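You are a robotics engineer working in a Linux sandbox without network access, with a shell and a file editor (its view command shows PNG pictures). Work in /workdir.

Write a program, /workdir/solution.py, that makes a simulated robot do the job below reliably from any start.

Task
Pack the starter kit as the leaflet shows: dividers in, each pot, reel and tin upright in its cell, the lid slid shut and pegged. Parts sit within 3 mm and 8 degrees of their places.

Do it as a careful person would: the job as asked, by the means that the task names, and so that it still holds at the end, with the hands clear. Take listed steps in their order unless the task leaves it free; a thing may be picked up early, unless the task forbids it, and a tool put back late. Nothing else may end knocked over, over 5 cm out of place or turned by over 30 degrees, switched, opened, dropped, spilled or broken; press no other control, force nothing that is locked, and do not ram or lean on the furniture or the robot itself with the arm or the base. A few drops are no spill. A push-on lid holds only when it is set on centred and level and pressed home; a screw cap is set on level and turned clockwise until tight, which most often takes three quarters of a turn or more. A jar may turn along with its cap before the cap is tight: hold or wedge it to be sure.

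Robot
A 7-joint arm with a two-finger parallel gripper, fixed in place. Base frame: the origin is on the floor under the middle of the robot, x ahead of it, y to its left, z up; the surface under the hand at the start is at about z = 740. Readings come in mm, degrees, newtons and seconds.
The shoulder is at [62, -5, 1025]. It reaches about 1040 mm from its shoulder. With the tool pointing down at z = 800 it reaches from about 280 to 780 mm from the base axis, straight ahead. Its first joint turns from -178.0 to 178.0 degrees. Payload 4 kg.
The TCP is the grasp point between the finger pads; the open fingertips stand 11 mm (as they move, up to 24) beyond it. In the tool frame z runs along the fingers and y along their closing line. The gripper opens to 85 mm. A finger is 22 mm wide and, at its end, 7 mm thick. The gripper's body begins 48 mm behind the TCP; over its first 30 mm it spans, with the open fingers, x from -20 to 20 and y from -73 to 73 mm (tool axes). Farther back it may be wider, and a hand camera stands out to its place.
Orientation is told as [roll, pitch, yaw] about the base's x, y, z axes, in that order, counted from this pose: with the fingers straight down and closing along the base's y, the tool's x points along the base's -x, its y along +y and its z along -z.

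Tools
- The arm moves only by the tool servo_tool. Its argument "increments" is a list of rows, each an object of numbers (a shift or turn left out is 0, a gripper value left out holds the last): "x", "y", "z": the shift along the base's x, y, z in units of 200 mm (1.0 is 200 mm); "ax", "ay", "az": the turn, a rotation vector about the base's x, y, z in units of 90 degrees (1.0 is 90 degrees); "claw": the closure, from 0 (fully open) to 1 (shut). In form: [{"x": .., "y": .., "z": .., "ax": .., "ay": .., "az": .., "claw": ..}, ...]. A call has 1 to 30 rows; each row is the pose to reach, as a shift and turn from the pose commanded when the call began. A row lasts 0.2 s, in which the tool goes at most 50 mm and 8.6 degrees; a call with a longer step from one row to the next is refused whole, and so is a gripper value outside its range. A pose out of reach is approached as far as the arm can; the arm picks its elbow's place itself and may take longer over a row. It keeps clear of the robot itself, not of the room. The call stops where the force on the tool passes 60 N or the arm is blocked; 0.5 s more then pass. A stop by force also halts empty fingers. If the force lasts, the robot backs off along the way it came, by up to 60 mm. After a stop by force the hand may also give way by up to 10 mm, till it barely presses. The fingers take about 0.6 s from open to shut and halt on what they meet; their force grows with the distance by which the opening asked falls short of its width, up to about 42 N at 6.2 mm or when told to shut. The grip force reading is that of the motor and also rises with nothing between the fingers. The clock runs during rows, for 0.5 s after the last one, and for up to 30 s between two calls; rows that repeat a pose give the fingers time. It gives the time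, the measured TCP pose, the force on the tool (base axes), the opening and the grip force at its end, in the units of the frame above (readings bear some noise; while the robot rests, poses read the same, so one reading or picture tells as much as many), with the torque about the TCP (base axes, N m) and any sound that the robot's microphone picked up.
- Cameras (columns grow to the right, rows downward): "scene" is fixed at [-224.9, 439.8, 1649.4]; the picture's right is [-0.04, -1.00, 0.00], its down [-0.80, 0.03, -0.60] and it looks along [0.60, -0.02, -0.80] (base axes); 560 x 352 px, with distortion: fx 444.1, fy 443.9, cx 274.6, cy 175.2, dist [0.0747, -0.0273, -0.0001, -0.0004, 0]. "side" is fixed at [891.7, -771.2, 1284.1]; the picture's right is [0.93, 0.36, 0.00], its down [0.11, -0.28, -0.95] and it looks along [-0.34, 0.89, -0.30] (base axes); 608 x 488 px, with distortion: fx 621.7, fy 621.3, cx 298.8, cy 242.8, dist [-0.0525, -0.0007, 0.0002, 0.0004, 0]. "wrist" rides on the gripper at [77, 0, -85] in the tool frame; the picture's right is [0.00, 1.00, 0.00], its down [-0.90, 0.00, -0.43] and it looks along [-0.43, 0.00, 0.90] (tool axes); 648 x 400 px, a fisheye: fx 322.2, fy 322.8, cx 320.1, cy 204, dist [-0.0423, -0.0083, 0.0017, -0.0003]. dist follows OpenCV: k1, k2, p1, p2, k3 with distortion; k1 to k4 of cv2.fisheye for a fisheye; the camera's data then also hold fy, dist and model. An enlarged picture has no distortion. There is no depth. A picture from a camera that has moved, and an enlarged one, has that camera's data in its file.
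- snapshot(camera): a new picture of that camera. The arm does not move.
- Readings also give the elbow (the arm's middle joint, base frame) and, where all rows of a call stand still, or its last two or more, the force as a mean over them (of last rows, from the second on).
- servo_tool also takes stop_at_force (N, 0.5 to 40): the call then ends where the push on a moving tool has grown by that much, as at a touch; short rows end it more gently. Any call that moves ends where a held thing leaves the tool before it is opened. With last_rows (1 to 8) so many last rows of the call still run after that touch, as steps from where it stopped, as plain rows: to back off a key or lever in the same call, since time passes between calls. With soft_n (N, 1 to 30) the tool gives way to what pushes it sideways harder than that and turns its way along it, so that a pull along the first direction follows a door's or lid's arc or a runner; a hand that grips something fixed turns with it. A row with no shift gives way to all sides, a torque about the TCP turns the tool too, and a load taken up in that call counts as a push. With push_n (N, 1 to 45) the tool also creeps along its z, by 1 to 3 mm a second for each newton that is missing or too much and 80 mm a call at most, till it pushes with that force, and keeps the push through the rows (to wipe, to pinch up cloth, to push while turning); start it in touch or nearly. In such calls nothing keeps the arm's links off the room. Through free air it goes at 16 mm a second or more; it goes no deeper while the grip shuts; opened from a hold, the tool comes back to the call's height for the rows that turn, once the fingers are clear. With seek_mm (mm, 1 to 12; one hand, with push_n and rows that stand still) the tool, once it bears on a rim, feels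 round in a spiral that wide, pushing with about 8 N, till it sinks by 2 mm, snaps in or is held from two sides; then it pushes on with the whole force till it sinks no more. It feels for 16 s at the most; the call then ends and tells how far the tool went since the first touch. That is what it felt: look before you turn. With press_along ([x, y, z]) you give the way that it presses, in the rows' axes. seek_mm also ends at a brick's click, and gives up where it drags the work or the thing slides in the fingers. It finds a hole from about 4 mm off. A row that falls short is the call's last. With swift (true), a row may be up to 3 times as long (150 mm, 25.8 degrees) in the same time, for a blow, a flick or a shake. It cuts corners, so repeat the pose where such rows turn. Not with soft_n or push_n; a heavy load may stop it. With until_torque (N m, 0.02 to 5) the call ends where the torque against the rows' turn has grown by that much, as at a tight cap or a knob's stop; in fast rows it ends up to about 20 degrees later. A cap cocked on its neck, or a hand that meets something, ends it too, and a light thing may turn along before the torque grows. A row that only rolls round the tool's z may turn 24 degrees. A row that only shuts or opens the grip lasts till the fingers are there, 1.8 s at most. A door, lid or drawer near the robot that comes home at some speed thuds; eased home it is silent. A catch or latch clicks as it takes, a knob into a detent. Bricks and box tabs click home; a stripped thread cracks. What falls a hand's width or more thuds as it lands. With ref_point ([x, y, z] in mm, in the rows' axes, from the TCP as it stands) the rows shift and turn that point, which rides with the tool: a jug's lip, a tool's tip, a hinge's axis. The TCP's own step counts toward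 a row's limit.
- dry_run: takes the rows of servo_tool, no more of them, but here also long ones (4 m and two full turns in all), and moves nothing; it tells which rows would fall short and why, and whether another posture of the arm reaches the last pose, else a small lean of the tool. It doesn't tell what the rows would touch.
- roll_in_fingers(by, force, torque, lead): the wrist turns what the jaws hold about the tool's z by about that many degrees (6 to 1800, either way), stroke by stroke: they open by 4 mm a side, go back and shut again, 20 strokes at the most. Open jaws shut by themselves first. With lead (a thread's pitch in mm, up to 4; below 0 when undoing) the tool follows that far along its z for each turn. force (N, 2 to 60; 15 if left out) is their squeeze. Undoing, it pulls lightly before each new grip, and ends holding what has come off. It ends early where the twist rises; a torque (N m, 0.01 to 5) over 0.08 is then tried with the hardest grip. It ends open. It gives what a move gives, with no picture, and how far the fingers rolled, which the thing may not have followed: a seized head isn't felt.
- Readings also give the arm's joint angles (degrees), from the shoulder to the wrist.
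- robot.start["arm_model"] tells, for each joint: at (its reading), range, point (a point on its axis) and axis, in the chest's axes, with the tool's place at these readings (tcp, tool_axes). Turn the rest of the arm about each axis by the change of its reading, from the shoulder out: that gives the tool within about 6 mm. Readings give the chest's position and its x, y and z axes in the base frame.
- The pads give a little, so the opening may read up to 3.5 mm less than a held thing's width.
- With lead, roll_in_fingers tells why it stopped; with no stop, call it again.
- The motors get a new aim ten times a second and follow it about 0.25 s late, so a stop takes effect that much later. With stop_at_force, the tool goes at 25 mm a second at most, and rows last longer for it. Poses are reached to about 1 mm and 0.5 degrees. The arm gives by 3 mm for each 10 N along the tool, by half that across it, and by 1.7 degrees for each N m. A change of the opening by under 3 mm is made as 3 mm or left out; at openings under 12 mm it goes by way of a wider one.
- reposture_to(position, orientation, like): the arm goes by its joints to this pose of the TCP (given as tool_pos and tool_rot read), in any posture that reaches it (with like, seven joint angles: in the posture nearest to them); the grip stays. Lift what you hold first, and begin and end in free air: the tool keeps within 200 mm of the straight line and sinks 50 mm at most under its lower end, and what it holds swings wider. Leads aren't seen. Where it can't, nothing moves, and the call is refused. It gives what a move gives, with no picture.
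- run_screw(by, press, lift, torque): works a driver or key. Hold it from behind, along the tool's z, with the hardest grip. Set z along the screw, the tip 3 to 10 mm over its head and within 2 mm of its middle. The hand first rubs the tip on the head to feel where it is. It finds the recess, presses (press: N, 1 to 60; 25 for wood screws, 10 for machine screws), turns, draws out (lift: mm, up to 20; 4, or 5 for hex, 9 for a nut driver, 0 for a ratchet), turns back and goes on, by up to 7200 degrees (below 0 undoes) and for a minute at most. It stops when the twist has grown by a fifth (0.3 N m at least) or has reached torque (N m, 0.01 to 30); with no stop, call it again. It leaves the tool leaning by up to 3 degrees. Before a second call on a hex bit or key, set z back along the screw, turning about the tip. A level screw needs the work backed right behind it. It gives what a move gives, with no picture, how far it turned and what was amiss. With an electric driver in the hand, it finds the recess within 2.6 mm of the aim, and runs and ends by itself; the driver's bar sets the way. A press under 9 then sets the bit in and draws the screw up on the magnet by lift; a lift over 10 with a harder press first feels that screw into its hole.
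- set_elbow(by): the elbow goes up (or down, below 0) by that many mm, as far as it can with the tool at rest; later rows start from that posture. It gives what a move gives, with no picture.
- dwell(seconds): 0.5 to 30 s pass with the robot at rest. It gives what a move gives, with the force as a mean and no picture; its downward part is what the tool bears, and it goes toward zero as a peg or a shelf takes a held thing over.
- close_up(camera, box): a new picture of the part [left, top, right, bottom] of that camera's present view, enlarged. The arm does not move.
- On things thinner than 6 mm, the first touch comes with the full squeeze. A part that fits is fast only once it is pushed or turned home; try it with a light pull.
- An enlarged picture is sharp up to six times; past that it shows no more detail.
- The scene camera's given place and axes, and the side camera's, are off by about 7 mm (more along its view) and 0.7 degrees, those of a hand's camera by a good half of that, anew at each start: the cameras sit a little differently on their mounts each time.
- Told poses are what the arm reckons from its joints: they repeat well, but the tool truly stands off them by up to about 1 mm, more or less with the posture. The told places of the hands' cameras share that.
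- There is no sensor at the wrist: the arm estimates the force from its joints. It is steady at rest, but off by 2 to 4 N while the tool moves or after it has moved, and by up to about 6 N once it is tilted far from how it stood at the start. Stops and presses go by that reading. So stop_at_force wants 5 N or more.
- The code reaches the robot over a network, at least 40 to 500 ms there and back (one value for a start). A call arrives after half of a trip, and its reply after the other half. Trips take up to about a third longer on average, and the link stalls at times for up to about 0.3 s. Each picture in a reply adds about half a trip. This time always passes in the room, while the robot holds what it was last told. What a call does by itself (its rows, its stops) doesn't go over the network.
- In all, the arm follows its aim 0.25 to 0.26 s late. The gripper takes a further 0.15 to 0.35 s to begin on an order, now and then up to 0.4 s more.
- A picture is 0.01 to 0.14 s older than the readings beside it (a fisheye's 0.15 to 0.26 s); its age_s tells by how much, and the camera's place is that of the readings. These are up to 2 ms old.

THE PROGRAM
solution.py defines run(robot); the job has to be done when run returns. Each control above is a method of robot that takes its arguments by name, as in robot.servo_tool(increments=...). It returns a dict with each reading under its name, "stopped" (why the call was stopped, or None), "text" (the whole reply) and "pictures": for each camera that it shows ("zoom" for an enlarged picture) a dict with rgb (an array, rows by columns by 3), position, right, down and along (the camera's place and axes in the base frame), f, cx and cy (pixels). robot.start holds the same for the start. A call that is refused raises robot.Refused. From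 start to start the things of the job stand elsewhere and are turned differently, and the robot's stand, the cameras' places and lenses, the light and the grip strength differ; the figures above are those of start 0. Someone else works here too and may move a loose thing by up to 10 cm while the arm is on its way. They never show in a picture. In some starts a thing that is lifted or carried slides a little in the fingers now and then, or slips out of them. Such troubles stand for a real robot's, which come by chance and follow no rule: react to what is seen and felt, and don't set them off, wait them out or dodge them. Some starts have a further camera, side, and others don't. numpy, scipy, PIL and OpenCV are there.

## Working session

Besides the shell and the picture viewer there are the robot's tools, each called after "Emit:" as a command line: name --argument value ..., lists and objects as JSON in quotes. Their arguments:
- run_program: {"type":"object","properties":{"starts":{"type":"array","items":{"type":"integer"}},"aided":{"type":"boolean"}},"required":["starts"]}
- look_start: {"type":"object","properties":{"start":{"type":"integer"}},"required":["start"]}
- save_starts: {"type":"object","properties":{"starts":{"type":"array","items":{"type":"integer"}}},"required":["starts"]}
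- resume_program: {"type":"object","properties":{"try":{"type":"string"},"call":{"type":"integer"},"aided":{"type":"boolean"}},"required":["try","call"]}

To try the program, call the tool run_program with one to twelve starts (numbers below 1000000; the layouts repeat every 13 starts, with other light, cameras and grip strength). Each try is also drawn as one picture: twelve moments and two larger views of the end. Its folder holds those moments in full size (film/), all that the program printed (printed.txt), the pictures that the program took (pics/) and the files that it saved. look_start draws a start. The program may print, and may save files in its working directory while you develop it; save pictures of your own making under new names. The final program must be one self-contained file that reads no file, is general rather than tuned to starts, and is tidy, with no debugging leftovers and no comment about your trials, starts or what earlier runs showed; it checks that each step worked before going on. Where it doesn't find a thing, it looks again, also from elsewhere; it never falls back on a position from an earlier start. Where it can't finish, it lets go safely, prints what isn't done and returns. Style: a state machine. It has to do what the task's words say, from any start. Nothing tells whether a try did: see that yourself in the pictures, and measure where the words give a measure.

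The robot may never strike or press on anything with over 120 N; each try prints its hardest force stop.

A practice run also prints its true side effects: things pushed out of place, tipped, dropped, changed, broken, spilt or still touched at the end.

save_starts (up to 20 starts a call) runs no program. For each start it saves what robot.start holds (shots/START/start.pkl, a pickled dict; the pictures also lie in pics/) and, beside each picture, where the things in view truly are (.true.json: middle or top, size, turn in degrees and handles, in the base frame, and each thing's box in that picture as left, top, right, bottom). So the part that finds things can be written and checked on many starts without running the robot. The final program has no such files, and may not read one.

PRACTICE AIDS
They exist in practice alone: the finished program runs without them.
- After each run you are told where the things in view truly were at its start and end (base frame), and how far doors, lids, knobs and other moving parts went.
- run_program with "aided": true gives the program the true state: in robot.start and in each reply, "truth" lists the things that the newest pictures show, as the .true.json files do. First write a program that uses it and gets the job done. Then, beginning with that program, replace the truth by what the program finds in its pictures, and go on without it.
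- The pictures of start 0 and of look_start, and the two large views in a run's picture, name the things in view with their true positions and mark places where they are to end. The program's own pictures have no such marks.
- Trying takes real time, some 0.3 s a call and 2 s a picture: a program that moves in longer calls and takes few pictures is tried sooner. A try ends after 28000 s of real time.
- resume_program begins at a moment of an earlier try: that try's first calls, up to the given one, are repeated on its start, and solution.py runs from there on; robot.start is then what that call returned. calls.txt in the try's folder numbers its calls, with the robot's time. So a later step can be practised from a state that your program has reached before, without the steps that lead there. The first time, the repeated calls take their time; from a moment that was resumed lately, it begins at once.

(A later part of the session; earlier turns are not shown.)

```bash
cd /workdir && sed -n 1,420p src/i_job.py
```

```text
# ---------------------------------------------------------------- the job

def stages(start, move, count):
    return [start.nudged(share * np.array(move)) for share in np.linspace(0, 1, count)]


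LID_WAY = bulk_balls(Lid.bulk, level((230, 0, Box.LEDGE)))
PATIENCE = 12


class Job:
    """The state machine. Each state is a method that does one step, checks it and returns the next state."""

    def __init__(self, robot):
        self.robot, self.scene = robot, Scene()
        self.hand = Hand(robot, self.scene)
        self.arm = self.hand.arm
        camera = robot.start["pictures"]["scene"]
        self.middle = camera["position"] + camera["along"] * (TABLE - camera["position"][2]) / camera["along"][2]
        self.facing = self.arm.azimuth(self.middle)
        self.part = self.views = None
        self.surveyed = self.rack_seen = self.box_placed = False
        self.visits = collections.Counter()

    def run(self, state):
        while state is not None:
            print('==', state.__name__, self.part and self.part.name); checkpoint(self, state)  #D
            self.visits[state, self.part] += 1
            if self.visits[state, self.part] > PATIENCE and state != self.choose:
                state = self.give_up
            try:
                state = state()
            except (Trouble, self.robot.Refused) as trouble:
                print(f"Trouble: {trouble}.")
                state = self.recover

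    # ---- beginning, trouble and end

    def begin(self):
        self.arm.unwind()
        self.hand.travel(self.hand.high_over(self.arm.azimuth(self.arm.pose.p)), opening=0, height=1000)
        return self.survey

    def recover(self):
        """Gets the hand empty and clear; then everything is looked at anew."""
        self.surveyed = False
        self.hand.withdraw()
        if self.part is not None and self.visits[self.recover, self.part] > 1:
            self.part.doubt()
        return self.survey if self.hand.held is None else self.put_aside

    def give_up(self):
        """Lowers what is held till it stands on something, lets go and rises."""
        try:
            if self.hand.held is not None:
                self.arm.line(self.arm.aim.at_height(TABLE + 25), step=5, stop_at_force=6)
                self.hand.release(8)
            self.hand.withdraw()
        except (Trouble, self.robot.Refused) as trouble:
            print(f"The hand could not be drawn back: {trouble}.")
        print("Not done: " + ", ".join(part.name for part in self.scene.parts if not part.packed) + ".")

    def finish(self):
        self.hand.withdraw()
        print("The kit is packed, shut and pegged.")

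    # ---- looking

    def survey(self):
        scene = self.scene
        self.views = self.sweep()
        survey = Survey(scene, self.views, self.middle, self.arm.shoulder)
        if not self.hand.mount.any():
            before = scene.box
            self.calibrate()
            if np.linalg.norm(scene.box.p - before.p) > 12:
                return self.survey
            for view in self.views:
                view.correct(self.hand.mount)
        survey.find_parts()
        self.surveyed, self.rack_seen, self.box_placed = True, False, False
        return self.choose

    def sweep(self):
        """Wide views of the whole table, from other places each time."""
        arm, hand = self.arm, self.hand
        side = 1 if arm.azimuth(arm.pose.p) < self.facing else -1
        facing = self.facing + (-7, 0, 7)[self.visits[self.survey, self.part] % 3]
        views = []
        for aside, tilt in ((-46, 22), (-23, 22), (-14, 2), (0, 22), (14, 2), (23, 22), (46, 22)):
            hand.travel(hand.high_over(facing + side * aside, tilt), opening=0, height=1000)
            views.append(hand.picture(WIDE))
        if hand.table_colour is None:
            hand.table_colour = np.median(np.vstack([view.table_colour() for view in views]), 0)
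            for view in views:
                view.balance(hand.table_colour)
        return views

    def calibrate(self):
        """Finds how the camera sits on the hand, from the box seen from several sides."""
        hand, scene = self.hand, self.scene
        views = []
        facing = self.arm.azimuth(scene.box.p) - 180
        for turned, x, y, z in ((0, 0, 0, 190), (-100, 50, 0, 150), (-50, -70, 20, 130),
                                (40, 70, -20, 130), (100, -50, 0, 150), (100, 60, 0, 120)):
            options = [(abs(more) / 5 + back / 10, [Pose(scene.box((x, y, z)) + back * direction(facing),
                                                         hand_axes(facing + turned + more))])
                       for more in (0, -20, 20, -40, 40) for back in (0, 30, 60, 100)]
            (pose,), = hand.choose("look at the box", options, 0, want=25, least=12)
            hand.travel(pose)
            views.append(hand.picture())
        mounts = np.zeros((len(ENDS), 6))
        fits = [fit(Box, scene.box @ end, views, flat(10, 5), reach=14, mount=mount) for end, mount in zip(ENDS, mounts)]
        (pose, _), mount = max(zip(fits, mounts), key=lambda found: found[0][1])
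        for view in views:
            view.correct(mount)
        shares = [fit(Box, pose, [view], flat(0), reach=0.5)[1] for view in views]
        print('calib', mount, np.round(shares, 2).tolist(), err(pose, 'kit box'))  #D
        if min(shares) < 0.2 or np.mean(shares) < 0.5:
            raise Trouble("the box was not where it had been seen")
        hand.mount = mount
        scene.move_box(pose)

    def across(self, pose):
        """The hand's yaw at which a long thing at this pose lies across the picture, clear of the fingers."""
        facing = self.arm.azimuth(pose.p) - 180
        return facing + wrap(pose.yaw + 90 - facing, 180)

    def detour(self, pose):
        """The shift that brings the camera over the inside of the box."""
        eye, inside = self.scene.box.inv()(pose(CAMERA.p)), np.array([100, 35, np.inf])
        return self.scene.box.R @ (eye.clip(-inside, inside) - eye)

    def look_into_box(self, near=None):
        """Takes a picture from over the part's place in the box, or near this pose, and measures the box anew."""
        hand = self.hand
        options = near and hand.rank([(0, [near.shifted(self.detour(near))])], self.arm.width)
        if options:
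            hand.travel(options[0][1][0], height=min(CRUISE, near.p[2]))
            view = hand.picture()
        else:
            view = hand.look_at(self.scene.box(self.part.home.p * [0.8, 0.5, 0] + 45 * Z), 170)
        self.measure_box(view)
        return view

    def measure_box(self, view, play=flat(10, 3), least=0.5):
        held = [] if self.hand.held is None else self.hand.held.shape.solids
        solids = [solid.placed(self.arm.pose @ self.hand.grip) for solid in held]
        pose, share = locate(Box, self.scene.box, [view], play, solids)
        if self.hand.held: print('held', held_error(self.hand))  #D
        print('box', '%.2f' % share, (self.scene.box.inv() @ pose).p[:2], round(wrap(pose.yaw - self.scene.box.yaw), 2), err(pose, 'kit box'))  #D
        if share < least:
            raise Trouble("the box was not where it had been seen")
        self.scene.move_box(pose)

    def measure(self, part, view, play, shapes=None, solids=(), least=0.38):
        """Finds the part in the view, near where it was last seen. Returns the share of its edges that show."""
        pose, share = max((locate(shape, part.pose, [view], play, solids) for shape in shapes or [part.shape]),
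                          key=lambda found: found[1])
        print('measure', part.name, '%.2f' % share, (part.pose.inv() @ pose).p, err(pose, part.name))  #D
        if share < least:
            raise Trouble(f"the {part.name} was not where it had been seen")
        part.pose = pose
        return share

    def free_spots(self, near, room):
        """Places on the table with this much room round them, as (cost, place), the best first."""
        spots = np.array([self.arm.around(radius, azimuth, TABLE) for radius in range(380, 680, 25)
                          for azimuth in self.facing + np.arange(-50, 50, 3)])
        gaps = self.scene.room(spots, [self.part])
        costs = np.linalg.norm(spots - near, axis=1) / 100 + np.maximum(0, 2 * room - gaps) / 15
        return [(costs[index], spots[index]) for index in np.argsort(costs) if gaps[index] > room]

    # ---- the order of the work

    def choose(self):
        """Parts that are missing or may have fallen come first, then those astray in the box, then the leaflet's order."""
        scene = self.scene
        waiting = [part for part in scene.parts if not part.packed]
        if not waiting:
            return self.finish
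        if not self.surveyed:
            return self.survey
        if not self.rack_seen and not all(part.handled for part in scene.dividers):
            return self.look_into_rack
        self.part = part = min(waiting, key=lambda part: 0 if part.in_doubt or not part.pose else 2 - scene.in_box(part.centre))
        Spy.me.tag = part.name  #D
        if part.in_doubt or part.pose is None:
            return self.examine
        if not self.box_placed and not scene.lid.packed:
            return self.make_room
        return self.next_step()

    def next_step(self):
        """What to do with the part, by where and how it lies."""
        scene, part, shape = self.scene, self.part, self.part.shape
        if part.pose.R[2, 2] < 0.99:
            return self.lift
        seat = (scene.box @ part.home).inv() @ part.pose
        x, y, z = np.abs(seat.p)
        grounded = abs(part.pose.p[2] - scene.ground(part.centre)) < 4
        if isinstance(shape, Divider):
            if x < 6 and y < 4 and z < 25 and abs(seat.R[0, 0]) > 0.995:
                return self.seat_divider
            return self.lift if scene.in_box(part.centre) else self.pick_divider
        if isinstance(shape, Pot) and grounded:
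            return self.check_pot if max(x, y) < 9 and scene.divided() else self.pick_pot
        if isinstance(shape, Lid):
            if x < 215 and y < 3 and z < 3 and seat.R[0, 0] > 0.995:
                return self.check_lid
            return self.inspect if grounded and self.knob_options() else self.lift
        return self.press_peg if isinstance(shape, Peg) and max(x, y) < 4 else self.lift

    # ---- parts that lie the wrong way, or in the wrong place

    def whereabouts(self, hints):
        yield from (hint for hint in hints if hint is not None)
        for pose in Hunt(self.scene, self.part, self.views).guesses(self.middle, 1200, 8)[::2]:
            yield pose(self.part.shape.centre)

    def examine(self):
        """Looks from four sides wherever the part may be, to find out where and how it lies."""
        hand, scene, part = self.hand, self.scene, self.part
        hints, searched, finds = [part.lost_at, part.pose and part.centre], [], []
        for place in self.whereabouts(hints):
            place = np.r_[place[:2], TABLE + 20]
            if any(np.linalg.norm(place - other) < 70 for other in searched):
                continue
            searched.append(place)
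            facing = self.arm.azimuth(place) - 180
            Spy.me.tag = 'examine ' + part.name  #D
            views = [hand.look_at(place, 250, 0, tilt, facing + turned, WIDE)
                     for turned, tilt in ((0, 30), (-110, 0), (0, -10), (110, 0))]
            box, share = locate(Box, scene.box, views, flat(4, 2))
            if share > 0.45 and np.linalg.norm(box.p - place) < 170:
                scene.move_box(box)
            Spy.me.tag = part.name; checkpoint(self, self.examine, place)  #D
            merit, pose = Hunt(scene, part, views).find(place)
            print('examined', place, 'merit %.2f' % merit, posed(part, pose))  #D
            if merit > 0.65:
                finds.append((merit - min(0.15, np.linalg.norm(pose.p - searched[0]) / 1500), pose, place))
            if merit > 0.95:
                break
        if not finds:
            raise Trouble(f"the {part.name} was not found")
        _, pose, place = max(finds, key=lambda find: find[0])
        part.pose, part.lost_at = pose, None
        part.in_doubt = np.linalg.norm((part.centre - place)[:2]) > 110
        return self.choose

    def grasps(self, part, pose, least=0.3):
        """The ways to take the part if it lies at this pose, as (cost, hand poses, grip), the best first."""
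        scene = self.scene
        centre = pose(part.shape.centre)
        floor = scene.ground(centre) + 0.5
        if part in scene.pots and scene.in_box(centre) and scene.divided():
            floor += Divider.HEIGHT
        options = collections.defaultdict(list)
        for grip in part.shape.grips():
            planned = pose @ grip.gives @ grip.pose
            if slant(planned) < np.inf:
                grasp = tips_above(planned, grip.width, floor)
                rise = grasp.p[2] - planned.p[2]
                if rise <= grip.rise:
                    failures = sum(np.linalg.norm(grasp.p - other.p) < 12 and abs(grasp.R[:, 1] @ other.R[:, 1]) > 0.9
                                   for other in self.hand.failed_grasps)
                    cost = grip.cost + slant(grasp) + rise / 4 + 8 * failures
                    options[grip.opening].append((cost, [grasp @ Pose(-30 * Z), grasp], grip))
        ranked = [option for opening, group in options.items()
                  for option in self.hand.rank(group, opening, but=[part], least=least)]
        return sorted(ranked, key=lambda option: option[0])

    def lift(self):
        """Takes the part however it lies, to put it down in a better way."""
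        hand, part, shape = self.hand, self.part, self.part.shape
        play = level_play(shape, part.pose, 12, 20 if isinstance(shape, Round) else 4)
        in_the_open = play is not None and not self.scene.in_box(part.centre)
        shapes = [shape.over_wood()] if isinstance(shape, Divider) else None
        if in_the_open:
            self.measure(part, hand.look_at(part.centre, shape.distance), play, shapes)
        options = self.grasps(part, part.pose)
        if not options:
            return self.nudge
        cost, (hover, grasp), grip = options[0]
        print('lift %.1f' % cost, 'lean %.0f' % angle_between(grasp.R[:, 2], -Z), grip.width, grip.opening, grip.pose.p, grip.pose.R[:, 2].round(1).tolist())  #D
        hand.travel(hover, opening=grip.opening)
        pose = part.pose
        if in_the_open:
            self.measure(part, hand.picture(), play / 4, shapes, least=0.2)
        part.pose = pose @ grip.gives
        hand.take(part, grasp, grip.width)
        hand.rise(20)
        from_above = hand.grip.R[2, 2] < -0.5
        part.in_doubt = from_above and isinstance(shape, Pot)
        return self.insert_peg if from_above and isinstance(shape, Peg) and self.scene.lid.packed else self.put_aside

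    def put_aside(self):
        """Sets the held part down on a free place nearby, as near to the right way up as the grip allows."""
        hand, scene, part, shape = self.hand, self.scene, self.part, self.part.shape
        near, width = part.centre * [1, 1, 0] + TABLE * Z, self.arm.width
        options = []
        for rest in shape.rests():
            cost = rest.cost + slant(hand.holding_at(rest.pose))
            if cost == np.inf:
                continue
            foot = footprint(shape.bulk, rest.pose)
            spots, under = self.free_spots(near, np.abs(foot[:, :2]).max(0).min() + 15)[:80], []
            if lowest(shape, rest.pose) > 20:
                under = [pot for pot in scene.loose_pots() if pot.pose.R[2, 2] > 0.99]
                spots = [(np.linalg.norm(pot.pose.p - near) / 100, pot.pose.p) for pot in under]
            places = [(cost + more, Pose(spot) @ spin) for more, spot in spots for spin in spins(20)]
            gaps = scene.room(np.array([place(foot) for _, place in places]).reshape(-1, len(foot), 3), [part, *under])
            for (total, place), gap in zip(places, gaps.min(1)):
                if gap > 10:
                    pose = tips_above(hand.holding_at(place @ rest.pose).raised(-0.5), width, TABLE + 1)
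                    options.append((total + max(0, 30 - gap) / 5, [pose, place @ rest.then if rest.then else pose], place @ rest.pose))
        (pose, _), rest = hand.choose(f"put the {part.name} down", options, width + 16, want=12)
        print('aside', rest.p, rest.R[2].round(1).tolist(), 'lean %.0f' % angle_between(pose.R[:, 2], -Z))  #D
        hand.set_down(pose, 12)
        part.pose, part.lost_at = rest, None
        part.in_doubt |= level_play(shape, rest, 0, 0) is None
        return self.choose

    def nudge(self):
        """Drags the part with the fingertips to where they can get round it, unless that has failed twice."""
        hand, scene, part, shape = self.hand, self.scene, self.part, self.part.shape
        crowded = self.neighbour() is not None
        if crowded and self.visits[self.nudge, part] > 2 * self.visits[self.clear_way, part] + 2:
            return self.clear_way
        balls, bodies = bulk_balls(shape.bulk), scene.obstacles([part])
        if isinstance(shape, Round):
            balls = np.vstack([balls, [*shape.centre, shape.radius - 0.5]])
        least = min(0, clearance([part.pose], balls, bodies)[0] - 0.8)
        heights = part.centre + np.outer(np.arange(110), Z)
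        top = heights[np.argmax(np.min([body.distance(heights) for body in bodies_of([part])], 0) > 0)]
        for length, angle in itertools.product((4, 8, 12, 20, 30, 45, 70), range(0, 360, 30)):
            way = direction(scene.box.yaw + angle)
            path = [part.pose.shifted(step * way) for step in np.linspace(1, length, length)]
            if clearance(path, balls, bodies).min() > least and self.grasps(part, path[-1], 2 if crowded else 0.3):
                axis = part.pose.R[:, 2]
                rolling = way - axis * (axis @ way) if isinstance(shape, Round) and abs(axis[2]) < 0.3 else 0 * way
                if hand.drag(part, top, length * (1.2 * way + rolling * [1, 1, 0])):
                    part.doubt()
                    return self.choose
        return self.clear_way

    def neighbour(self):
        """The nearest other part that may be in the way and can be taken. Short dividers hold the long one down."""
        scene, part = self.scene, self.part
        held_down = scene.dividers[:any(divider.packed for divider in scene.dividers[1:])]
        gaps = {other: clearance([part.pose], bulk_balls(part.shape.bulk), bodies_of([other]))[0]
                for other in scene.parts if other.pose and not other.in_doubt and other not in (part, *held_down)}
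        for other in sorted(gaps, key=gaps.get):
            if gaps[other] > 50 or scene.lid.packed:
                return None
            if other in scene.pots or self.grasps(other, other.pose, 1.5):
                return other

    def clear_way(self):
        """Puts a neighbour of the part aside, even one that was packed."""
        other = self.neighbour()
        if other is None:
            raise Trouble(f"no room or reach to take the {self.part.name}")
        print('clear', other.name, other.packed)  #D
        self.scene.reserved.append(Column(120, 10, Pose(self.part.centre).at_height(TABLE)))
        self.part, other.packed = other, False
        return self.pick_pot if other in self.scene.pots and other.pose.R[2, 2] > 0.99 else self.lift

    # ---- dividers

    def look_into_rack(self):
        scene = self.scene
        self.rack_seen = True
        if scene.rack is None:
            return self.choose
        view = self.hand.look_at(scene.rack(20 * Z), 240)
        pose, share = locate(Rack, scene.rack, [view], flat(7, 3))
        if share < 0.3:
            raise Trouble("the rack was not where it had been seen")
        scene.rack = pose
        slots = [pose @ slot for slot in Rack.slots]
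        for part in scene.dividers:
            if not part.handled:
                poses = [locate(part.shape, slot, [view], np.array([14, 1.5, 0, 0, 0, 1.5]))[0] for slot in slots]
                shares = [brown_share(part.shape, pose, [view]) for pose in poses]
                print('rack', '%.2f' % share, part.name, np.round(shares, 2).tolist())  #D
                part.pose, part.lost_at = None, pose(20 * Z)
                if max(shares) > 0.75:
                    part.pose = poses[np.argmax(shares)]
                    slots.pop(np.argmax(shares))
        return self.choose

    def pick_divider(self):
        hand, part = self.hand, self.part
        grip = pinch((0 if part.shape.notches else 15, 0, 9.5), 180, 0, 4, 0)
        options = [(0, [(part.pose @ end @ grip).raised(45), part.pose @ end @ grip], end) for end in ENDS]
        options = hand.rank(options, 18, but=[part])
        if not options:
            return self.lift
        _, (hover, _), end = options[0]
        hand.travel(hover, opening=18)
        self.measure(part, hand.picture(), flat(7, 3))
        part.pose = part.pose @ end
        hand.go((part.pose @ grip).raised(28))
        hand.take(part, part.pose @ grip, 4)
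        hand.rise(20)
        return self.insert_divider

    def insert_divider(self):
        """One end goes in first and finds its wall; then the divider levels out and slides down its slots."""
        hand, scene, part = self.hand, self.scene, self.part
        half = part.shape.length / 2
        wall = (Box.LEDGE if part.shape.notches else Box.RIM) - Box.FLOOR
        pitch = np.degrees(6.5 / half)

        def at(way, shift, height, lean=0.0, aside=0.0):
            """The hand's pose with the divider's leading corner shifted along its slot, at this height."""
            end, lead = way
```

```bash
cd /workdir && sed -n 421,800p src/i_job.py
```

```text
            corner = Pose((half + shift, aside, height), turn(lean * Y)) @ Pose((-half, 0, 0))
            return hand.holding_at(scene.box @ part.home @ end @ corner @ lead)

        options = [(way[1].R[0, 0] < 0, [at(way, 0, 75), at(way, -4, wall + 9, pitch), at(way, 0, 0)], way)
                   for way in itertools.product(ENDS, ENDS)]
        (hover, *_), way = hand.choose("reach into the box", options, 16, but=scene.dividers, least=-3)
        self.look_into_box(hover)
        hand.travel(at(way, -4, wall + 9, pitch), height=hover.p[2] - 5)
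        if hand.feel(at(way, -4, wall - 4, pitch), force=6, step=3):
            raise Trouble("the divider met the rim of the box")
        hand.go(at(way, 1.0, wall - 4, pitch), at(way, 1.4, wall - 4), step=1.6)
        print(' level', ((scene.box @ part.home @ way[0]).inv() @ self.arm.pose @ hand.grip).p, self.arm.force)  #D
        height = wall - 4
        for aside in (0, 1.2, -1.2, 2.2, -2.2):
            hand.feel(at(way, 0.2, height + 1.5, 0, aside), at(way, 0.2, height - 3, 0, aside),
                      at(way, 0.2, -1.5), force=9, step=3)
            height = (self.arm.pose @ hand.grip).p[2] - TABLE - Box.FLOOR
            print(' down', aside, ((scene.box @ part.home @ way[0]).inv() @ self.arm.pose @ hand.grip).p, self.arm.force)  #D
            if height < 7:
                break
        if height > 25:
            raise Trouble("the divider did not enter its slots")
        hand.release(11)
        hand.rise(45)
        return self.seat_divider

    def seat_divider(self):
        """Feels whether the divider's upper edge is at its height; if not, presses its ends down in turn."""
        hand, part = self.hand, self.part
        part.pose = self.scene.box @ part.home

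        def press(places, force):
            options = [(3 * index, [part.pose @ pinch((x, 0, Divider.HEIGHT), yaw, 0, 0, 0)])
                       for index, x in enumerate(places) for yaw in (0, 180)]
            (pose,), = hand.choose("press the divider home", options, 0, but=self.scene.dividers)
            return hand.press(pose, force, 30)

        for force in (14, 20, 28, None):
            height = press((27, -27), 8)
            if abs(height) < 2.5:
                part.packed, part.in_doubt = True, False
                print('result', inbox(part))  #D
                return self.choose
            if height < 0 or force is None:
                raise Trouble("the divider is not in its slots")
            for side in (-1, 1):
                press((side * (part.shape.length / 2 - 20), 0), force)

    # ---- pots, reels and the tin

    def pot_grips(self, in_box):
        """Ways to hold the pot by its upper end, as (cost, hand pose in the pot's frame), the plainest first."""
        for tilt, offset in itertools.product((0, 10, -10, 20, 30, 40), (0, 4, -4, 7, -7)):
            grip = pinch((self.part.shape.height - 10 + abs(tilt) / 12) * Z, 0, tilt, 38, 4, offset)
            yield abs(tilt) / 8 + abs(offset) / 6, tips_above(grip, 38, Divider.HEIGHT + 1.5 if in_box else 2)

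    def cell_options(self, grip):
        """Hand poses that put the pot into its cell, keeping the fingertips above the dividers."""
        home, top = self.scene.box @ self.part.home, TABLE + Box.FLOOR + Divider.HEIGHT + 1.5
        poses = [tips_above(home @ spin @ grip, 38, top) for spin in spins(5)]
        options = [(np.linalg.norm(self.detour(pose)) / 50, [pose]) for pose in poses]
        return self.hand.rank(options, 41, but=[self.part, *self.scene.dividers], want=2.5, least=0.4)

    def pick_pot(self):
        hand, scene, part = self.hand, self.scene, self.part
        in_box = scene.in_box(part.pose.p)
        opening, want, least = (42, 2.5, -0.3) if in_box else (54, 6, 1.5)
        plans = []
        for cost, grip in self.pot_grips(in_box):
            if all(best > cost + 2 for best, _ in plans):
                options = [(cost, [part.pose @ spin @ grip]) for spin in spins(5 if in_box else 15)]
                for cost, (grasp,) in hand.rank(options, opening, but=[part, *scene.dividers], want=want, least=least)[:1]:
                    cells = self.cell_options(grip)
                    plans.append((cost + (cells[0][0] if cells else 20), grasp))
        if not plans:
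            return self.lift
        print('plan', round(min(plans, key=lambda plan: plan[0])[0], 1), 'tilt %.0f' % angle_between(min(plans, key=lambda plan: plan[0])[1].R[:, 2], -Z))  #D
        grip = part.pose.inv() @ min(plans, key=lambda plan: plan[0])[1]
        hand.travel(hand.lifted(part.pose @ grip, (part.pose @ grip).p[2] + 50), opening=opening)
        view = hand.picture()
        if in_box:
            self.measure(part, view, flat(5), part.shape.tops)
        else:
            self.measure(part, view, flat(10))
        twins = [other for other in scene.pots if other.shape.colour == part.shape.colour and not other.packed]
        print('top', '%.2f' % amount([view], part.shape.colour, part.pose(part.shape.height * Z + 13 * RIM_POINTS)), '%.2f' % hole_depth([view], part.pose(40 * Z)))  #D
        if len(twins) > 1 and (hole_depth([view], part.pose(40 * Z)) > 0.5) != part.shape.is_reel:
            twins[0].pose, twins[1].pose = twins[1].pose, twins[0].pose
            return self.choose
        hand.go(hand.lifted(part.pose @ grip, (part.pose @ grip).p[2] + (32 if in_box else 22)))
        hand.take(part, part.pose @ grip, 38)
        return self.place_pot

    def place_pot(self):
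        hand, scene, part = self.hand, self.scene, self.part
        grip = hand.grip.inv()
        cells = self.cell_options(level((0, 0, 0), 90 - heading(grip.R[:, 1])) @ grip)
        if not cells or not scene.divided() or scene.astray(but=part):
            return self.put_aside
        cost, (pose,) = cells[0]
        print('cell', round(cost, 1))  #D
        place = scene.box.inv() @ pose
        self.look_into_box(hand.lifted(pose, CRUISE))
        hand.travel((scene.box @ place).raised(36), height=CRUISE - 5)
        hand.feel(scene.box @ place, force=7, step=5)
        print(' down', ((scene.box @ place).inv() @ self.arm.pose).p, self.arm.force, self.arm.stopped)  #D
        if self.arm.pose.p[2] > pose.p[2] + 9:
            raise Trouble(f"the {part.name} met something on the way into its cell")
        hand.release(3.8)
        hand.rise(30)
        return self.check_pot

    def miss(self, view):
        """How far from the middle of its cell the pot stands. If the view hides its top, another is taken."""
        scene, part = self.scene, self.part
        if view.sees((scene.box @ part.home)(40 * Z + 22 * RIM_POINTS)).mean() < 0.8:
            view = self.look_into_box()
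        part.pose = scene.box @ part.home
        share = self.measure(part, view, flat(7), part.shape.tops, scene.walls(), least=0.45)
        colour = part.shape.colour.replace("white", "grey")
        top = part.pose(part.shape.height * Z + 14 * RIM_POINTS)
        if share < 0.7 and amount([view], colour, top, scene.walls()) < 0.3:
            raise Trouble(f"the top of the {part.name} was not seen in its cell")
        print('result', inbox(part), 'seen', (scene.box.inv()(part.pose.p) - part.home.p)[:2], 'colour %.2f' % amount([view], colour, part.pose(part.shape.height * Z + 14 * RIM_POINTS), scene.walls()))  #D
        return np.linalg.norm(part.pose.p - scene.box(part.home.p))

    def check_pot(self):
        part, aim = self.part, self.arm.aim
        over_it = np.linalg.norm(aim.p - part.centre) < 70
        miss = self.miss(self.look_into_box(self.hand.lifted(aim, CRUISE) if over_it else None))
        if miss > min(1.8 + 0.25 * self.visits[self.shift_pot, part], 2.8):
            return self.shift_pot
        part.packed, part.in_doubt = True, False
        return self.choose

    def shift_pot(self):
        """Takes the pot where it stands in its cell and slides it to the middle; in a tight corner it is dragged."""
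        hand, scene, part = self.hand, self.scene, self.part
        way = scene.box(part.home.p) - part.pose.p
        options = [(cost, [part.pose @ spin @ grip, (part.pose @ spin @ grip).shifted(way)])
                   for cost, grip in self.pot_grips(True) for spin in spins(10)]
        options = hand.rank(options, 42, but=[part, *scene.dividers], want=2.5, least=-0.5)
        if not options:
            if not hand.drag(part, part.pose(part.shape.height * Z), 1.1 * way):
                raise Trouble(f"no room or reach to shift the {part.name}")
            return self.check_pot
        grasp, _ = options[0][1]
        hand.travel(grasp.raised(30), opening=42)
        hand.take(part, grasp, 38)
        hand.go(self.arm.aim.shifted(way), step=2)
        hand.release(3.8)
        hand.rise(30)
        return self.check_pot

    def inspect(self):
        """Before the lid goes on, every pot is looked at once more."""
        scene = self.scene
        view = self.hand.look_at(scene.box(45 * Z), 210, yaw=self.across(scene.box))
        self.measure_box(view)
        for part in scene.pots:
            self.part, part.packed = part, False
            if self.miss(view) > 2.3 and not self.visits[self.shift_pot, part]:
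                return self.check_pot
            part.packed = True
        self.part = scene.lid
        return self.pick_lid

    # ---- the lid

    def slide_options(self, box):
        """The ways to hold the lid's knob in which the hand can slide it into a box at this pose."""
        way = [box @ level((x, 0, Box.LEDGE + height)) for x, height in ((225, 30), (225, 0), (115, 0), (0, 0))]
        return [(0, [pose @ end @ Lid.KNOB for pose in way], end) for end in ENDS]

    def will_do(self, box, gap):
        """Could a box at this pose be packed and shut, with this much to spare?"""
        scene, gone = self.scene, [Box, *self.scene.parts[:-1]]
        slides = self.hand.rank(self.slide_options(box), 30, but=gone, least=gap)
        return (any(max(map(self.arm.strain, poses)) < 2.6 - gap / 20 for _, poses, _ in slides)
                and max(self.arm.radius(box(part.home.p)) for part in scene.pots) < 735 - 2 * gap
                and scene.table.holds(box([(x, y, 0) for x in (-100, 100) for y in (-40, 40)]))
                and clearance([box], LID_WAY, scene.obstacles(gone))[0] > gap)

    def box_moves(self):
        """Ways to drag the box to a better place, as (cost, move, grip on its wall, pots in the way)."""
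        scene = self.scene
        loose = scene.loose_pots()
        foot = footprint([Box.OUTSIDE])

        def gaps(boxes):
            points = np.vstack([box(foot) for box in boxes])
            return np.array([scene.table.margin(points).min(), scene.gap(points, [Box, *loose]).min()])

        least = np.minimum(10, gaps([scene.box]) - 2)
        grips = [pinch((along, side * 56.5, 50), yaw, 0, 9, 0)
                 for along in (-6, 45, -60) for side in (1, -1) for yaw in (0, 180)]
        shifts, best = range(-150, 151, 25), np.inf
        for cost, move in sorted((np.hypot(x, y) / 2 + abs(twist), (x, y, 0, 0, 0, twist))
                                 for x in shifts for y in shifts for twist in range(-120, 121, 10)):
            path = stages(scene.box, move, 9)
            if cost > best:
                return
            if self.will_do(path[-1], 25) and (gaps(path[-1:]) > 8).all() and (gaps(path) > least).all():
                options = [(abs(grip.p[0]) / 30, [box @ grip for box in path], grip) for grip in grips]
                options = self.hand.rank(options, 24, but=[Box], least=8)
                if options:
                    in_way = [pot for pot in loose if min(Box.OUTSIDE.placed(box).distance(pot.centre) for box in path) < 32]
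                    best = min(best, cost + 60 * len(in_way))
                    yield cost + 60 * len(in_way), move, options[0][2], in_way

    def make_room(self):
        """Turns and shifts the box by its wall, if it could not be packed and shut as it stands."""
        hand, scene, arm = self.hand, self.scene, self.arm
        scene.reserved = []
        moves = [] if self.will_do(scene.box, 10) else list(self.box_moves())
        if not moves:
            self.box_placed = True
            return self.choose
        _, move, grip, in_way = min(moves, key=lambda move: move[0])
        print('turn box', move, grip.p, [pot.name for pot in in_way])  #D
        if in_way:
            scene.reserved = [Box.OUTSIDE.placed(box) for box in stages(scene.box, move, 9)]
            self.part = in_way[0]
            return self.next_step()
        self.measure_box(hand.look_at(scene.box(50 * Z), 230))
        hand.travel((scene.box @ grip).raised(20), opening=22)
        if hand.feel(scene.box @ grip):
            raise Trouble("met something on the way down to the box's wall")
        arm.open_to(0)
        if not 6 < arm.width < 11:
            raise Trouble("the fingers did not close on the box's wall")
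        path = stages(scene.box, move, 3 + int(np.hypot(*move[:2]) / 6 + abs(move[5]) / 2))
        hand.must(arm.follow([box @ grip for box in path]))
        scene.move_box(path[-1])
        arm.open_to(20)
        hand.rise(30)
        self.measure_box(hand.look_at(scene.box(50 * Z), 230), flat(14, 8))
        return self.choose

    def knob_options(self):
        ends = [end for _, _, end in self.hand.rank(self.slide_options(self.scene.box), 30, but=[Box, self.part])]
        return self.hand.rank([(end.R[0, 0] < 0, [self.part.pose @ end @ Lid.KNOB], end) for end in ends],
                              30, but=[self.part], want=4)

    def pick_lid(self):
        hand, part = self.hand, self.part
        view = hand.look_at(part.centre, Lid.distance, 30, yaw=self.across(part.pose), window=WIDE)
        pose, _ = locate(part.shape, part.pose, [view], flat(12, 5))
        rings = [ring_share(pose @ end, [view]) for end in ENDS]
        print('rings', rings)  #D
        if rings[1] > rings[0] + 0.15:
            part.pose = pose @ ENDS[1]
        options = self.knob_options()
        if not options:
            return self.lift
        grip = options[0][2] @ Lid.KNOB
        hand.travel(hand.lifted(part.pose @ grip, CRUISE), opening=30)
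        self.measure(part, hand.picture(), flat(10, 5))
        hand.go((part.pose @ grip).raised(25))
        hand.take(part, part.pose @ grip, 14)
        return self.slide_lid

    def slide_lid(self):
        """One edge of the nose goes between the walls first and finds its wall; then the lid levels and slides."""
        hand, scene, part = self.hand, self.scene, self.part
        start = 104 - Lid.NOSE

        def at(x, shift=0.0, height=0.0, roll=0.0):
            """The hand's pose with the lid's leading edge shifted towards its wall, this high over the ledge."""
            leading = Pose((x, side * (Lid.HALF_WIDTH + shift), Box.LEDGE + height), turn(-side * roll * X))
            return hand.holding_at(scene.box @ leading @ Pose(-side * Lid.HALF_WIDTH * Y))

        def rep(tag): q = scene.box.inv() @ self.arm.pose @ hand.grip; print('  ', tag, q.p, turn_vector(q.R), scene.box.R.T @ self.arm.force)  #D
        side = min((1, -1), key=lambda side: abs(self.arm.radius(scene.box((start, 32 * side, 0))) - 520))
        self.look_into_box(at(150, 0, 45))
        hand.travel(at(start, -3, 30), height=CRUISE - 20)
        for height in (0, 0.8, -0.8):
            hand.go(at(start, -3, 30), at(start, -3, 24, 6))
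            hand.measure_grip(np.array([6, 0, 9, 0, 9, 0]))
            hand.go(at(start, -3, 19, 6))
            if hand.feel(at(start, -3, 5, 6), force=6, step=3):
                raise Trouble("the lid met the rim of the box")
            hand.go(at(start, 1.2, 5, 6), at(start, 1.5, 5), at(start, 0.2, 3), at(start, 0, height - 0.3), step=1.6)
            hand.feel(at(start - 25, 0, height), force=8, step=3)
            rep('entered')  #D
            if not self.arm.misses(at(start - 25), 3.5, 1.5):
                break
            hand.go(at(start + 3, 0, height), at(start + 3, 0, 20), step=3)
        else:
            raise Trouble("the lid did not enter its grooves")
        hand.feel(at(135, 0, 0.3), force=12, step=5)
        try:
            self.measure_box(hand.picture(WIDE), flat(12, 2), least=0.3)
        except Trouble:
            hand.go(at(start + 6, 0, 0.3), step=5)
            raise
        hand.feel(at(part.home.p[0] - 3, 0, 0.3), force=12, step=5)
        rep('shut')  #D
        hand.release(14)
        hand.rise(30)
        return self.check_lid

    def check_lid(self):
        hand, scene, part = self.hand, self.scene, self.part
        out = np.clip(scene.box.inv()(part.pose.p)[0], 0, 230)
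        view = hand.look_at(scene.box((50 + out / 4, 0, 56)), 190 + out / 3)
        self.measure_box(view)
        part.pose = scene.box @ level((out, 0, Box.LEDGE))
        self.measure(part, view, np.array([12, 0.5, 0, 0, 0, 0]), solids=scene.walls())
        print('result', inbox(part), 'seen', scene.box.inv()(part.pose.p))  #D
        if scene.box.inv()(part.pose.p)[0] > part.home.p[0] + 0.8:
            return self.push_lid
        part.packed, part.in_doubt = True, False
        return self.choose

    def push_lid(self):
        """Takes the lid that is in its grooves by the knob and slides it on."""
        hand, scene, part = self.hand, self.scene, self.part
        options = [(0, [pose @ end @ Lid.KNOB for pose in (part.pose, scene.box @ part.home)]) for end in ENDS]
        (grasp, shut), = hand.choose("slide the lid on", options, 30, but=[part])
        hand.travel(grasp.raised(25), opening=30)
        hand.take(part, grasp, 14)
        hand.feel(shut.shifted(-4 * scene.box.R[:, 0]), force=12 + 3 * self.visits[self.push_lid, part], step=5)
        hand.release(14)
        hand.rise(30)
        return self.check_lid

    # ---- the peg

    def insert_peg(self):
        hand, scene, part = self.hand, self.scene, self.part
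        options = [(0, [hand.holding_at(scene.box @ part.home.raised(9) @ spin)], spin) for spin in spins(10)]
        _, spin = hand.choose("put the peg in", options, 26, but=[scene.lid], want=6, least=0.5)

        def at(height):
            """The hand's pose with the peg's tip this high over the lid."""
            return hand.holding_at(scene.box @ part.home.raised(18 + height) @ spin)

        self.measure_box(hand.look_at(scene.box((70, 0, 56)), 190))
        hand.travel(at(12))
        def rep(tag): q = scene.box.inv() @ self.arm.pose @ hand.grip; print('  ', tag, q.p, 'tilt %.1f' % angle_between(q.R[:, 2], Z), scene.box.R.T @ self.arm.force, Spy.me.state['moment'], self.arm.stopped)  #D
        if hand.feel(at(-8.5), force=6, step=2):
            rep('met')  #D
            self.arm.follow([self.arm.aim] * 2, push_n=9, seek_mm=4, press_along=[0, 0, -1])
            self.arm.aim = self.arm.pose
            print(Spy.me.last['text'])  #D
            hand.check_hold()
        rep('in')  #D
        if self.arm.pose.p[2] > at(-5.5).p[2]:
            raise Trouble("the peg did not find its hole")
        hand.release(10)
        hand.rise(35)
        part.pose = scene.box @ part.home
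        return self.press_peg

    def press_peg(self):
        hand, scene, part = self.hand, self.scene, self.part
        top = (scene.box @ part.home)(Peg.height * Z)
        options = [(0, [pinch(top, yaw, 0, 0, 0)]) for yaw in range(0, 360, 30)]
        (pose,), = hand.choose("press the peg home", options, 0, but=[part])
        if not -2 < hand.press(pose, 15, 20) < 3:
            raise Trouble("the peg is not home")
        part.packed = True
        return self.choose


def run(robot):
    job = Job(robot)
    job.run(job.begin)
```

```bash
cd /workdir && cat src/d_view.py
```

```text
# ---------------------------------------------------------------- pictures

TABLE = 740.0
CAMERA = Pose((77, 0, -85), turn(-25.5 * Y) @ turn(90 * Z))


def overshoot(beyond):
    """Distance to a body (below 0 inside it), from the distances beyond its faces."""
    return np.linalg.norm(np.maximum(beyond, 0), axis=-1) + np.minimum(beyond.max(-1), 0)


class Solid:
    """A cuboid between two corners of a frame."""

    def __init__(self, low, high, pose=Pose()):
        self.low, self.high, self.pose = np.array(low, float), np.array(high, float), pose
        self.height = self.high[2] - self.low[2]

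    def placed(self, pose):
        return Solid(self.low, self.high, pose @ self.pose)

    def hides(self, eye, points, slack=0.3):
        """For each point: does the cuboid lie between it and the eye?"""
        into = self.pose.inv()
        eye, rays = into(eye), into(points) - into(eye)
        rays = np.where(np.abs(rays) < 1e-9, 1e-9, rays)
        a, b = (self.low + slack - eye) / rays, (self.high - slack - eye) / rays
        enter, leave = np.minimum(a, b).max(-1), np.maximum(a, b).min(-1)
        return (enter < leave) & (enter < 1) & (leave > 0)

    def distance(self, points):
        local = self.pose.inv()(points)
        return overshoot(np.maximum(self.low - local, local - self.high))

    def points(self, spacing=25.0):
        spans = [np.linspace(low, high, 2 + int((high - low) / spacing)) for low, high in zip(self.low, self.high)]
        return self.pose(list(itertools.product(*spans)))

    def lowest(self):
        return self.points()[:, 2].min()

    def skin(self):
        """Patches of the surface: rows of a point and a normal as long as the patch is large."""
        size, rows = self.high - self.low, []
        counts = np.ceil(size / 10).astype(int)
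        for axis, side in itertools.product(range(3), (0, 1)):
            spans = [[side] if k == axis else (np.arange(counts[k]) + 0.5) / counts[k] for k in range(3)]
            points = self.low + size * np.array(list(itertools.product(*spans)))
            normal = np.eye(3)[axis] * (2 * side - 1) * size.prod() / size[axis] / len(points)
            rows += [[*point, *normal] for point in points]
        return np.array(rows)


class Column:
    """A cylinder that stands on the origin of a frame."""

    def __init__(self, radius, height, pose=Pose()):
        self.radius, self.height, self.pose = radius, height, pose

    def placed(self, pose):
        return Column(self.radius, self.height, pose @ self.pose)

    def distance(self, points):
        local = self.pose.inv()(points)
        return overshoot(np.stack([np.hypot(local[..., 0], local[..., 1]) - self.radius,
                                   np.abs(local[..., 2] - self.height / 2) - self.height / 2], -1))

    def points(self, spacing=25.0):
        angles = np.linspace(0, 360, max(8, int(7 * self.radius / spacing)), endpoint=False)
        return self.pose([self.radius * direction(angle) + z * Z for angle in angles for z in (0, self.height)])

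    def lowest(self):
        up = self.pose.R[2]
        return self.pose.p[2] + min(0, self.height * up[2]) - self.radius * np.hypot(*up[:2])

    def hides(self, eye, points):
        """For each point: does the cylinder lie between it and the eye, as far as the nearest 100 mm show?"""
        way = points + np.multiply.outer(np.arange(4, 100, 6.0), unit(eye - points))
        return (self.distance(way) < -0.5).any(0)

    def skin(self):
        radius, height = self.radius, self.height
        rows = [[*self.pose(radius * out + share * height * Z), *out * np.pi * radius * height / 24]
                for out in RIM_POINTS for share in (0.12, 0.37, 0.63, 0.88)]
        rows += [[*self.pose(share * radius * out + end * height * Z), *Z * (2 * end - 1) * np.pi * radius ** 2 / 24]
                 for out in RIM_POINTS for share in (0.5, 0.87) for end in (0, 1)]
        return np.array(rows)


def finger_solids(opening):
    tip, half = tip_length(opening), opening / 2
    parts = [((-12.5, half - 1.5, tip - 39), (12.5, half + 9, tip + 1.5)),
             ((-9, half, tip - 39), (9, half + 15, tip - 3)),
             ((-10, half / 2 - 2, tip - 60), (10, half + 24, tip - 38)),
             ((-18, 0, -70), (18, max(half + 30, 60), tip - 58))]
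    return [Solid(low, high, level((0, 0, 0), yaw)) for low, high in parts for yaw in (0, 180)]


# Colours as the logarithms of red / green and blue / green, counted from grey.
GREY = np.array([0.2, 0.18])
HUES = {"table": (-0.2, -0.18), "wood": (0.3, -0.43), "brass": (0.14, -0.7), "red": (1.0, 0.0),
        "yellow": (0.22, -1.05), "green": (-0.58, -0.66), "purple": (0.3, 0.65), "pink": (0.8, 0.34),
        "blue": (-0.45, 0.65)}


def ramp(value, low, high):
    return np.clip((value - low) / (high - low), 0, 1)


def colour_masks(image):
    """For each named colour a picture of how much each pixel has it, from 0 to 255."""
    logs = np.log(cv2.GaussianBlur(image, (0, 0), 0.8) + 6 * np.exp([GREY[0], 0, GREY[1]], dtype=np.float32))
    chroma = (logs[..., ::2] - logs[..., 1:2] - GREY).astype(np.float32)
    masks = {}
    for name, hue in HUES.items():
        size = np.hypot(*hue)
        along, across = chroma @ hue / size, np.abs(chroma @ (hue[1], -hue[0])) / size
        low, spread = (0.25 if name == "table" else 0.45), (0.25 if name == "blue" else 0.07)
        masks[name] = (ramp(along / size, low, low + 0.2) * ramp(along / size, 2.1, 1.7)
                       * ramp(across - spread * along, 0.12, 0.06))
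    light = logs[..., 1] - np.median(logs[..., 1][masks["table"] >= masks["table"].max() - 0.1])
    tint = np.linalg.norm(chroma, axis=2)
    around = cv2.medianBlur((40 * light + 128).clip(0, 255).astype(np.uint8), 15) / 40 - 3.2
    masks["table"] *= ramp(light, -1.5, -1.2)
    masks["other"] = 1 - masks["table"]
    masks["grey"] = ramp(tint, 0.24, 0.16) * ramp(light, -1.7, -1.3) * (1 - masks["table"])
    masks["white"] = ramp(tint, 0.16, 0.09) * ramp(light, -0.8, -0.4)
    masks["dark"] = ramp(light, -0.5, -0.8) * (1 - masks["table"])
    red, blue = chroma[..., 0], chroma[..., 1]
    brown = (ramp(blue + 0.55 * red, -0.2, 0.05) * ramp(blue + 0.1 * red, 0.1, 0.04) * ramp(red, 0.06, 0.13)
             * ramp(red, 0.75, 0.6) * ramp(light, 0.1, -0.2)).astype(np.float32)
    brown -= cv2.morphologyEx(cv2.blur(brown, (9, 9)), cv2.MORPH_OPEN, np.ones((75, 75)))
    masks["brown"] = ramp(brown, 0.15, 0.4)
    masks["line"] = ramp(around - light, 0.08, 0.3) * ramp(around, -1.0, -0.6)
    return {name: np.rint(255 * mask).astype(np.uint8) for name, mask in masks.items()}


class View:
    """An enlarged picture of the hand camera. Its colours are scaled so that the table is grey."""

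    def __init__(self, picture, hand, opening):
        left, _, right = np.linalg.svd(np.c_[picture["right"], picture["down"], picture["along"]])
        self.told = self.camera = Pose(picture["position"], left @ right)
        self.focal, self.centre = picture["f"], np.array([picture["cx"], picture["cy"]])
        self.image = picture["rgb"].astype(np.float32)
        self.masks = None
        self.fingers = [solid.placed(hand) for solid in finger_solids(opening)]

    def table_colour(self):
        pixels = self.image.reshape(-1, 3)[::7]
        green = pixels[(pixels[:, 1] > 1.08 * pixels[:, 0]) & (pixels[:, 1] > 0.95 * pixels[:, 2])
                       & (pixels[:, 1] > 60) & (pixels[:, 1] < 250)]
        return green / green[:, 1:2]

    def balance(self, table_colour):
        self.image /= table_colour.astype(np.float32)

    def mask(self, colour):
        """How much each pixel has the colour, from 0 to 1."""
        self.masks = self.masks or colour_masks(self.image)
        return self.masks[colour] / np.float32(255)

    def correct(self, mount):
        self.camera = self.told.nudged(mount)

    def project(self, points, camera=None):
        local = (camera or self.camera).inv()(points)
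        return self.centre + self.focal * local[..., :2] / np.maximum(local[..., 2:], 1e-3)

    def rays(self, pixels):
        flat = (np.asarray(pixels, float) - self.centre) / self.focal
        return unit(np.concatenate([flat, np.ones_like(flat[..., :1])], -1) @ self.camera.R.T)

    def sees(self, points, solids=(), border=3):
        pixels = self.project(points)
        seen = ((pixels > border) & (pixels < np.array(self.image.shape[1::-1]) - 1 - border)).all(-1)
        for solid in [*self.fingers, *solids]:
            seen[seen] = ~solid.hides(self.camera.p, points[seen])
        return seen

    def cover(self, bodies, margin=0):
        """A picture that is 1 where these bodies show, and margin pixels round them."""
        mask = np.zeros(self.image.shape[:2], np.float32)
        for body in bodies:
            corners = self.project(body.points()).clip(-5000, 5000).round().astype(np.int32)
            cv2.fillConvexPoly(mask, cv2.convexHull(corners), 1)
        return cv2.dilate(mask, np.ones((2 * margin + 1,) * 2))

    def sample(self, pixels):
        grid = np.clip(pixels, -1e4, 1e4).astype(np.float32)
        return cv2.remap(self.image, grid, None, cv2.INTER_LINEAR, borderMode=cv2.BORDER_REPLICATE)


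# What changes from the inner side of an edge to its outer side, as weights of red, green and blue.
ANY = (0.0, 0.0, 0.0)
DARKER = (-0.33, -0.33, -0.33)
LIGHTER = (0.33, 0.33, 0.33)
GREENER = (-1.0, 1.0, 0.0)
BLUER = (-0.7, 0.0, 0.7)


def edge(a, b, outward, change, spacing=4.0):
    """Sample points of a straight edge: rows of place, direction, outward direction and change."""
    a, b = np.array(a, float), np.array(b, float)
    count = max(3, int(np.linalg.norm(b - a) / spacing))
    places = a + np.outer((np.arange(count) + 0.5) / count, b - a)
    return np.c_[places, np.tile([*unit(b - a), *outward, *change], (count, 1))]


def ring(centre, radius, change, count=36):
    out = np.array([direction(angle) for angle in np.arange(count) * 360 / count])
    return np.c_[centre + radius * out, np.cross(Z, out), out, np.tile(change, (count, 1))]


class Sighting:
    """The contrast across the visible edges of a shape in one view, around where they are expected."""

    def __init__(self, view, shape, pose, reach, solids=()):
        rows = shape.edges(pose.inv()(view.camera.p))
        solids = [*solids, *(solid.placed(pose) for solid in shape.solids)]
        rows = rows[view.sees(pose(rows[:, :3]), solids)]
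        self.view, self.places, self.rows = view, rows[:, :3], rows
        if not len(rows):
            return
        self.pixels = view.project(pose(self.places))
        along = unit(view.project(pose(self.places + 0.1 * rows[:, 3:6])) - self.pixels)
        outward = view.project(pose(self.places + 0.1 * rows[:, 6:9])) - self.pixels
        self.normals = along[:, ::-1] * [-1, 1]
        self.normals *= np.where((self.normals * outward).sum(1) < 0, -1, 1)[:, None]
        self.scale = view.focal / np.median(view.camera.inv()(pose(self.places))[:, 2])
        blur = float(np.clip(0.18 * self.scale, 0.8, 2.0))
        self.offsets = np.arange(-1, 1.001, 1 / np.ceil(2 * (reach * self.scale + 3 * blur)))
        self.offsets *= len(self.offsets) // 2 / 2
        across = self.pixels[:, None] + self.offsets[:, None] * self.normals[:, None]
        colours = np.mean([view.sample(across + k * blur * along[:, None]) for k in range(-2, 3)], 0)
        slope = gaussian_filter1d(colours, 2 * blur, axis=1, order=1, mode="nearest") * 7 * blur
        slope /= gaussian_filter1d(colours.mean(2), 10 * blur, axis=1, mode="nearest")[..., None] + 15
        grey = slope.mean(2, keepdims=True)
        plain = np.linalg.norm(0.3 * grey + (slope - grey), axis=2)
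        change = rows[:, None, 9:]
        self.contrast = np.where(change.any(2), (slope * change).sum(2), plain)

    def shifts(self, pose, camera=None):
        """How far the samples move across their edges, in pixels, with the shape at this pose."""
        return ((self.view.project(pose(self.places), camera) - self.pixels) * self.normals).sum(1)

    def match(self, spread):
        """Per sample: the best edge's offset in pixels, and a weight from 0 (none found) to 1."""
        c = self.contrast
        peaks = np.where((c[:, 1:-1] > c[:, :-2]) & (c[:, 1:-1] >= c[:, 2:]), c[:, 1:-1], 0).clip(0)
        near = np.exp(-0.5 * (self.offsets[1:-1] / (spread * self.scale + 0.5)) ** 2)
        best = (peaks * near).argmax(1) + 1
        index = np.arange(len(c))
        before, top, after = (c[index, best + k] for k in (-1, 0, 1))
        fine = 0.25 * (before - after) / np.minimum(before - 2 * top + after, -1e-9)
        weight = np.clip((peaks[index, best - 1] - 0.025) / 0.075, 0, 1)
        return self.offsets[best] + fine.clip(-0.5, 0.5), weight


MOUNT_PLAY = np.array([2.0, 2.0, 2.0, 0.25, 0.25, 0.25])


def flat(shift, twist=0.0):
    """The play of a thing that stays on its support: along its three axes, then about them."""
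    return np.array([shift, shift, 0, 0, 0, twist], float)


def search(shape, pose, views, play, solids=()):
    """The pose within the play at which the shape's edges meet the most contrast."""
    free = np.flatnonzero(play)
    count = (41, 31, 21, 11, 7, 5)[len(free) - 1]
    grid = np.array(list(itertools.product(np.linspace(-1, 1, count), repeat=len(free))))
    score = -0.01 * (grid ** 2).sum(1)
    for view in views:
        s = Sighting(view, shape, pose, 1.5 * play[:3].max() + 1.5 * play[3:].max(), solids)
        if len(s.places) > 3:
            slopes = np.array([s.shifts(pose.nudged(0.01 * play * np.eye(6)[axis])) for axis in free]) / 0.01
            blur = 1 + 2 * int(2 * np.abs(slopes).max(0).mean() / count)
            contrast = maximum_filter(s.contrast.clip(0, 0.1) + 0.1 * s.contrast.clip(0, 0.5), (1, blur))
            index = np.rint(2 * (grid @ slopes - s.offsets[0])).astype(int).clip(0, len(s.offsets) - 1)
            score += contrast[np.arange(len(contrast)), index].sum(1)
    six = np.zeros(6)
    six[free] = grid[score.argmax()] * play[free]
    return pose.nudged(six)


def fit(shape, start, views, play, reach=1.5, solids=(), mount=None):
    """Moves the shape within its play till its edges lie on those in the views.

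    Returns the pose and the share of its edges that were found. A mount that is given is fitted too.
    """
    play = np.r_[play, MOUNT_PLAY * (mount is not None)]
    free = np.flatnonzero(play)
    stiffness = 1 / play[free] ** 2
    state = np.r_[np.zeros(6), np.zeros(6) if mount is None else mount]
    for spread in [reach / 2 ** k for k in range(6) if reach / 2 ** k > 0.6] + [0.6, 0.4]:
        for view in views if mount is not None else ():
            view.correct(state[6:])
        sightings = [Sighting(view, shape, start.nudged(state), 2 * spread, solids) for view in views]
        sightings = [s for s in sightings if len(s.places) > 3]
        if not sightings:
            return start, 0.0
        offsets, weights = np.hstack([s.match(spread) for s in sightings])
        scales = np.concatenate([np.full(len(s.places), s.scale) for s in sightings])

        def misses(x):
            """In mm, across the edges."""
            shifts = [s.shifts(start.nudged(x), None if mount is None else s.view.told.nudged(x[6:]))
                      for s in sightings]
            return (np.concatenate(shifts) - offsets) / scales

        if len(free):
            miss, step = misses(state), np.zeros(len(free))
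            slopes = np.array([misses(state + 0.01 * np.eye(12)[axis]) - miss for axis in free]).T / 0.01
            for width in spread * np.array([2, 1, 0.7, 0.5, 0.35, 0.35]):
                weighted = slopes.T * weights / (1 + ((miss + slopes @ step) / width) ** 2) ** 2
                step = -np.linalg.solve(weighted @ slopes + np.diag(stiffness),
                                        weighted @ miss + stiffness * state[free])
            state[free] += step
    if mount is not None:
        mount[:] = state[6:]
    found = weights * (np.abs(misses(state)) < 0.3 + 0.7 / scales)
    return start.nudged(state), float(found.sum() / max(len(found), 24))


def locate(shape, pose, views, play, solids=()):
    return fit(shape, search(shape, pose, views, play, solids), views, play, solids=solids)
```

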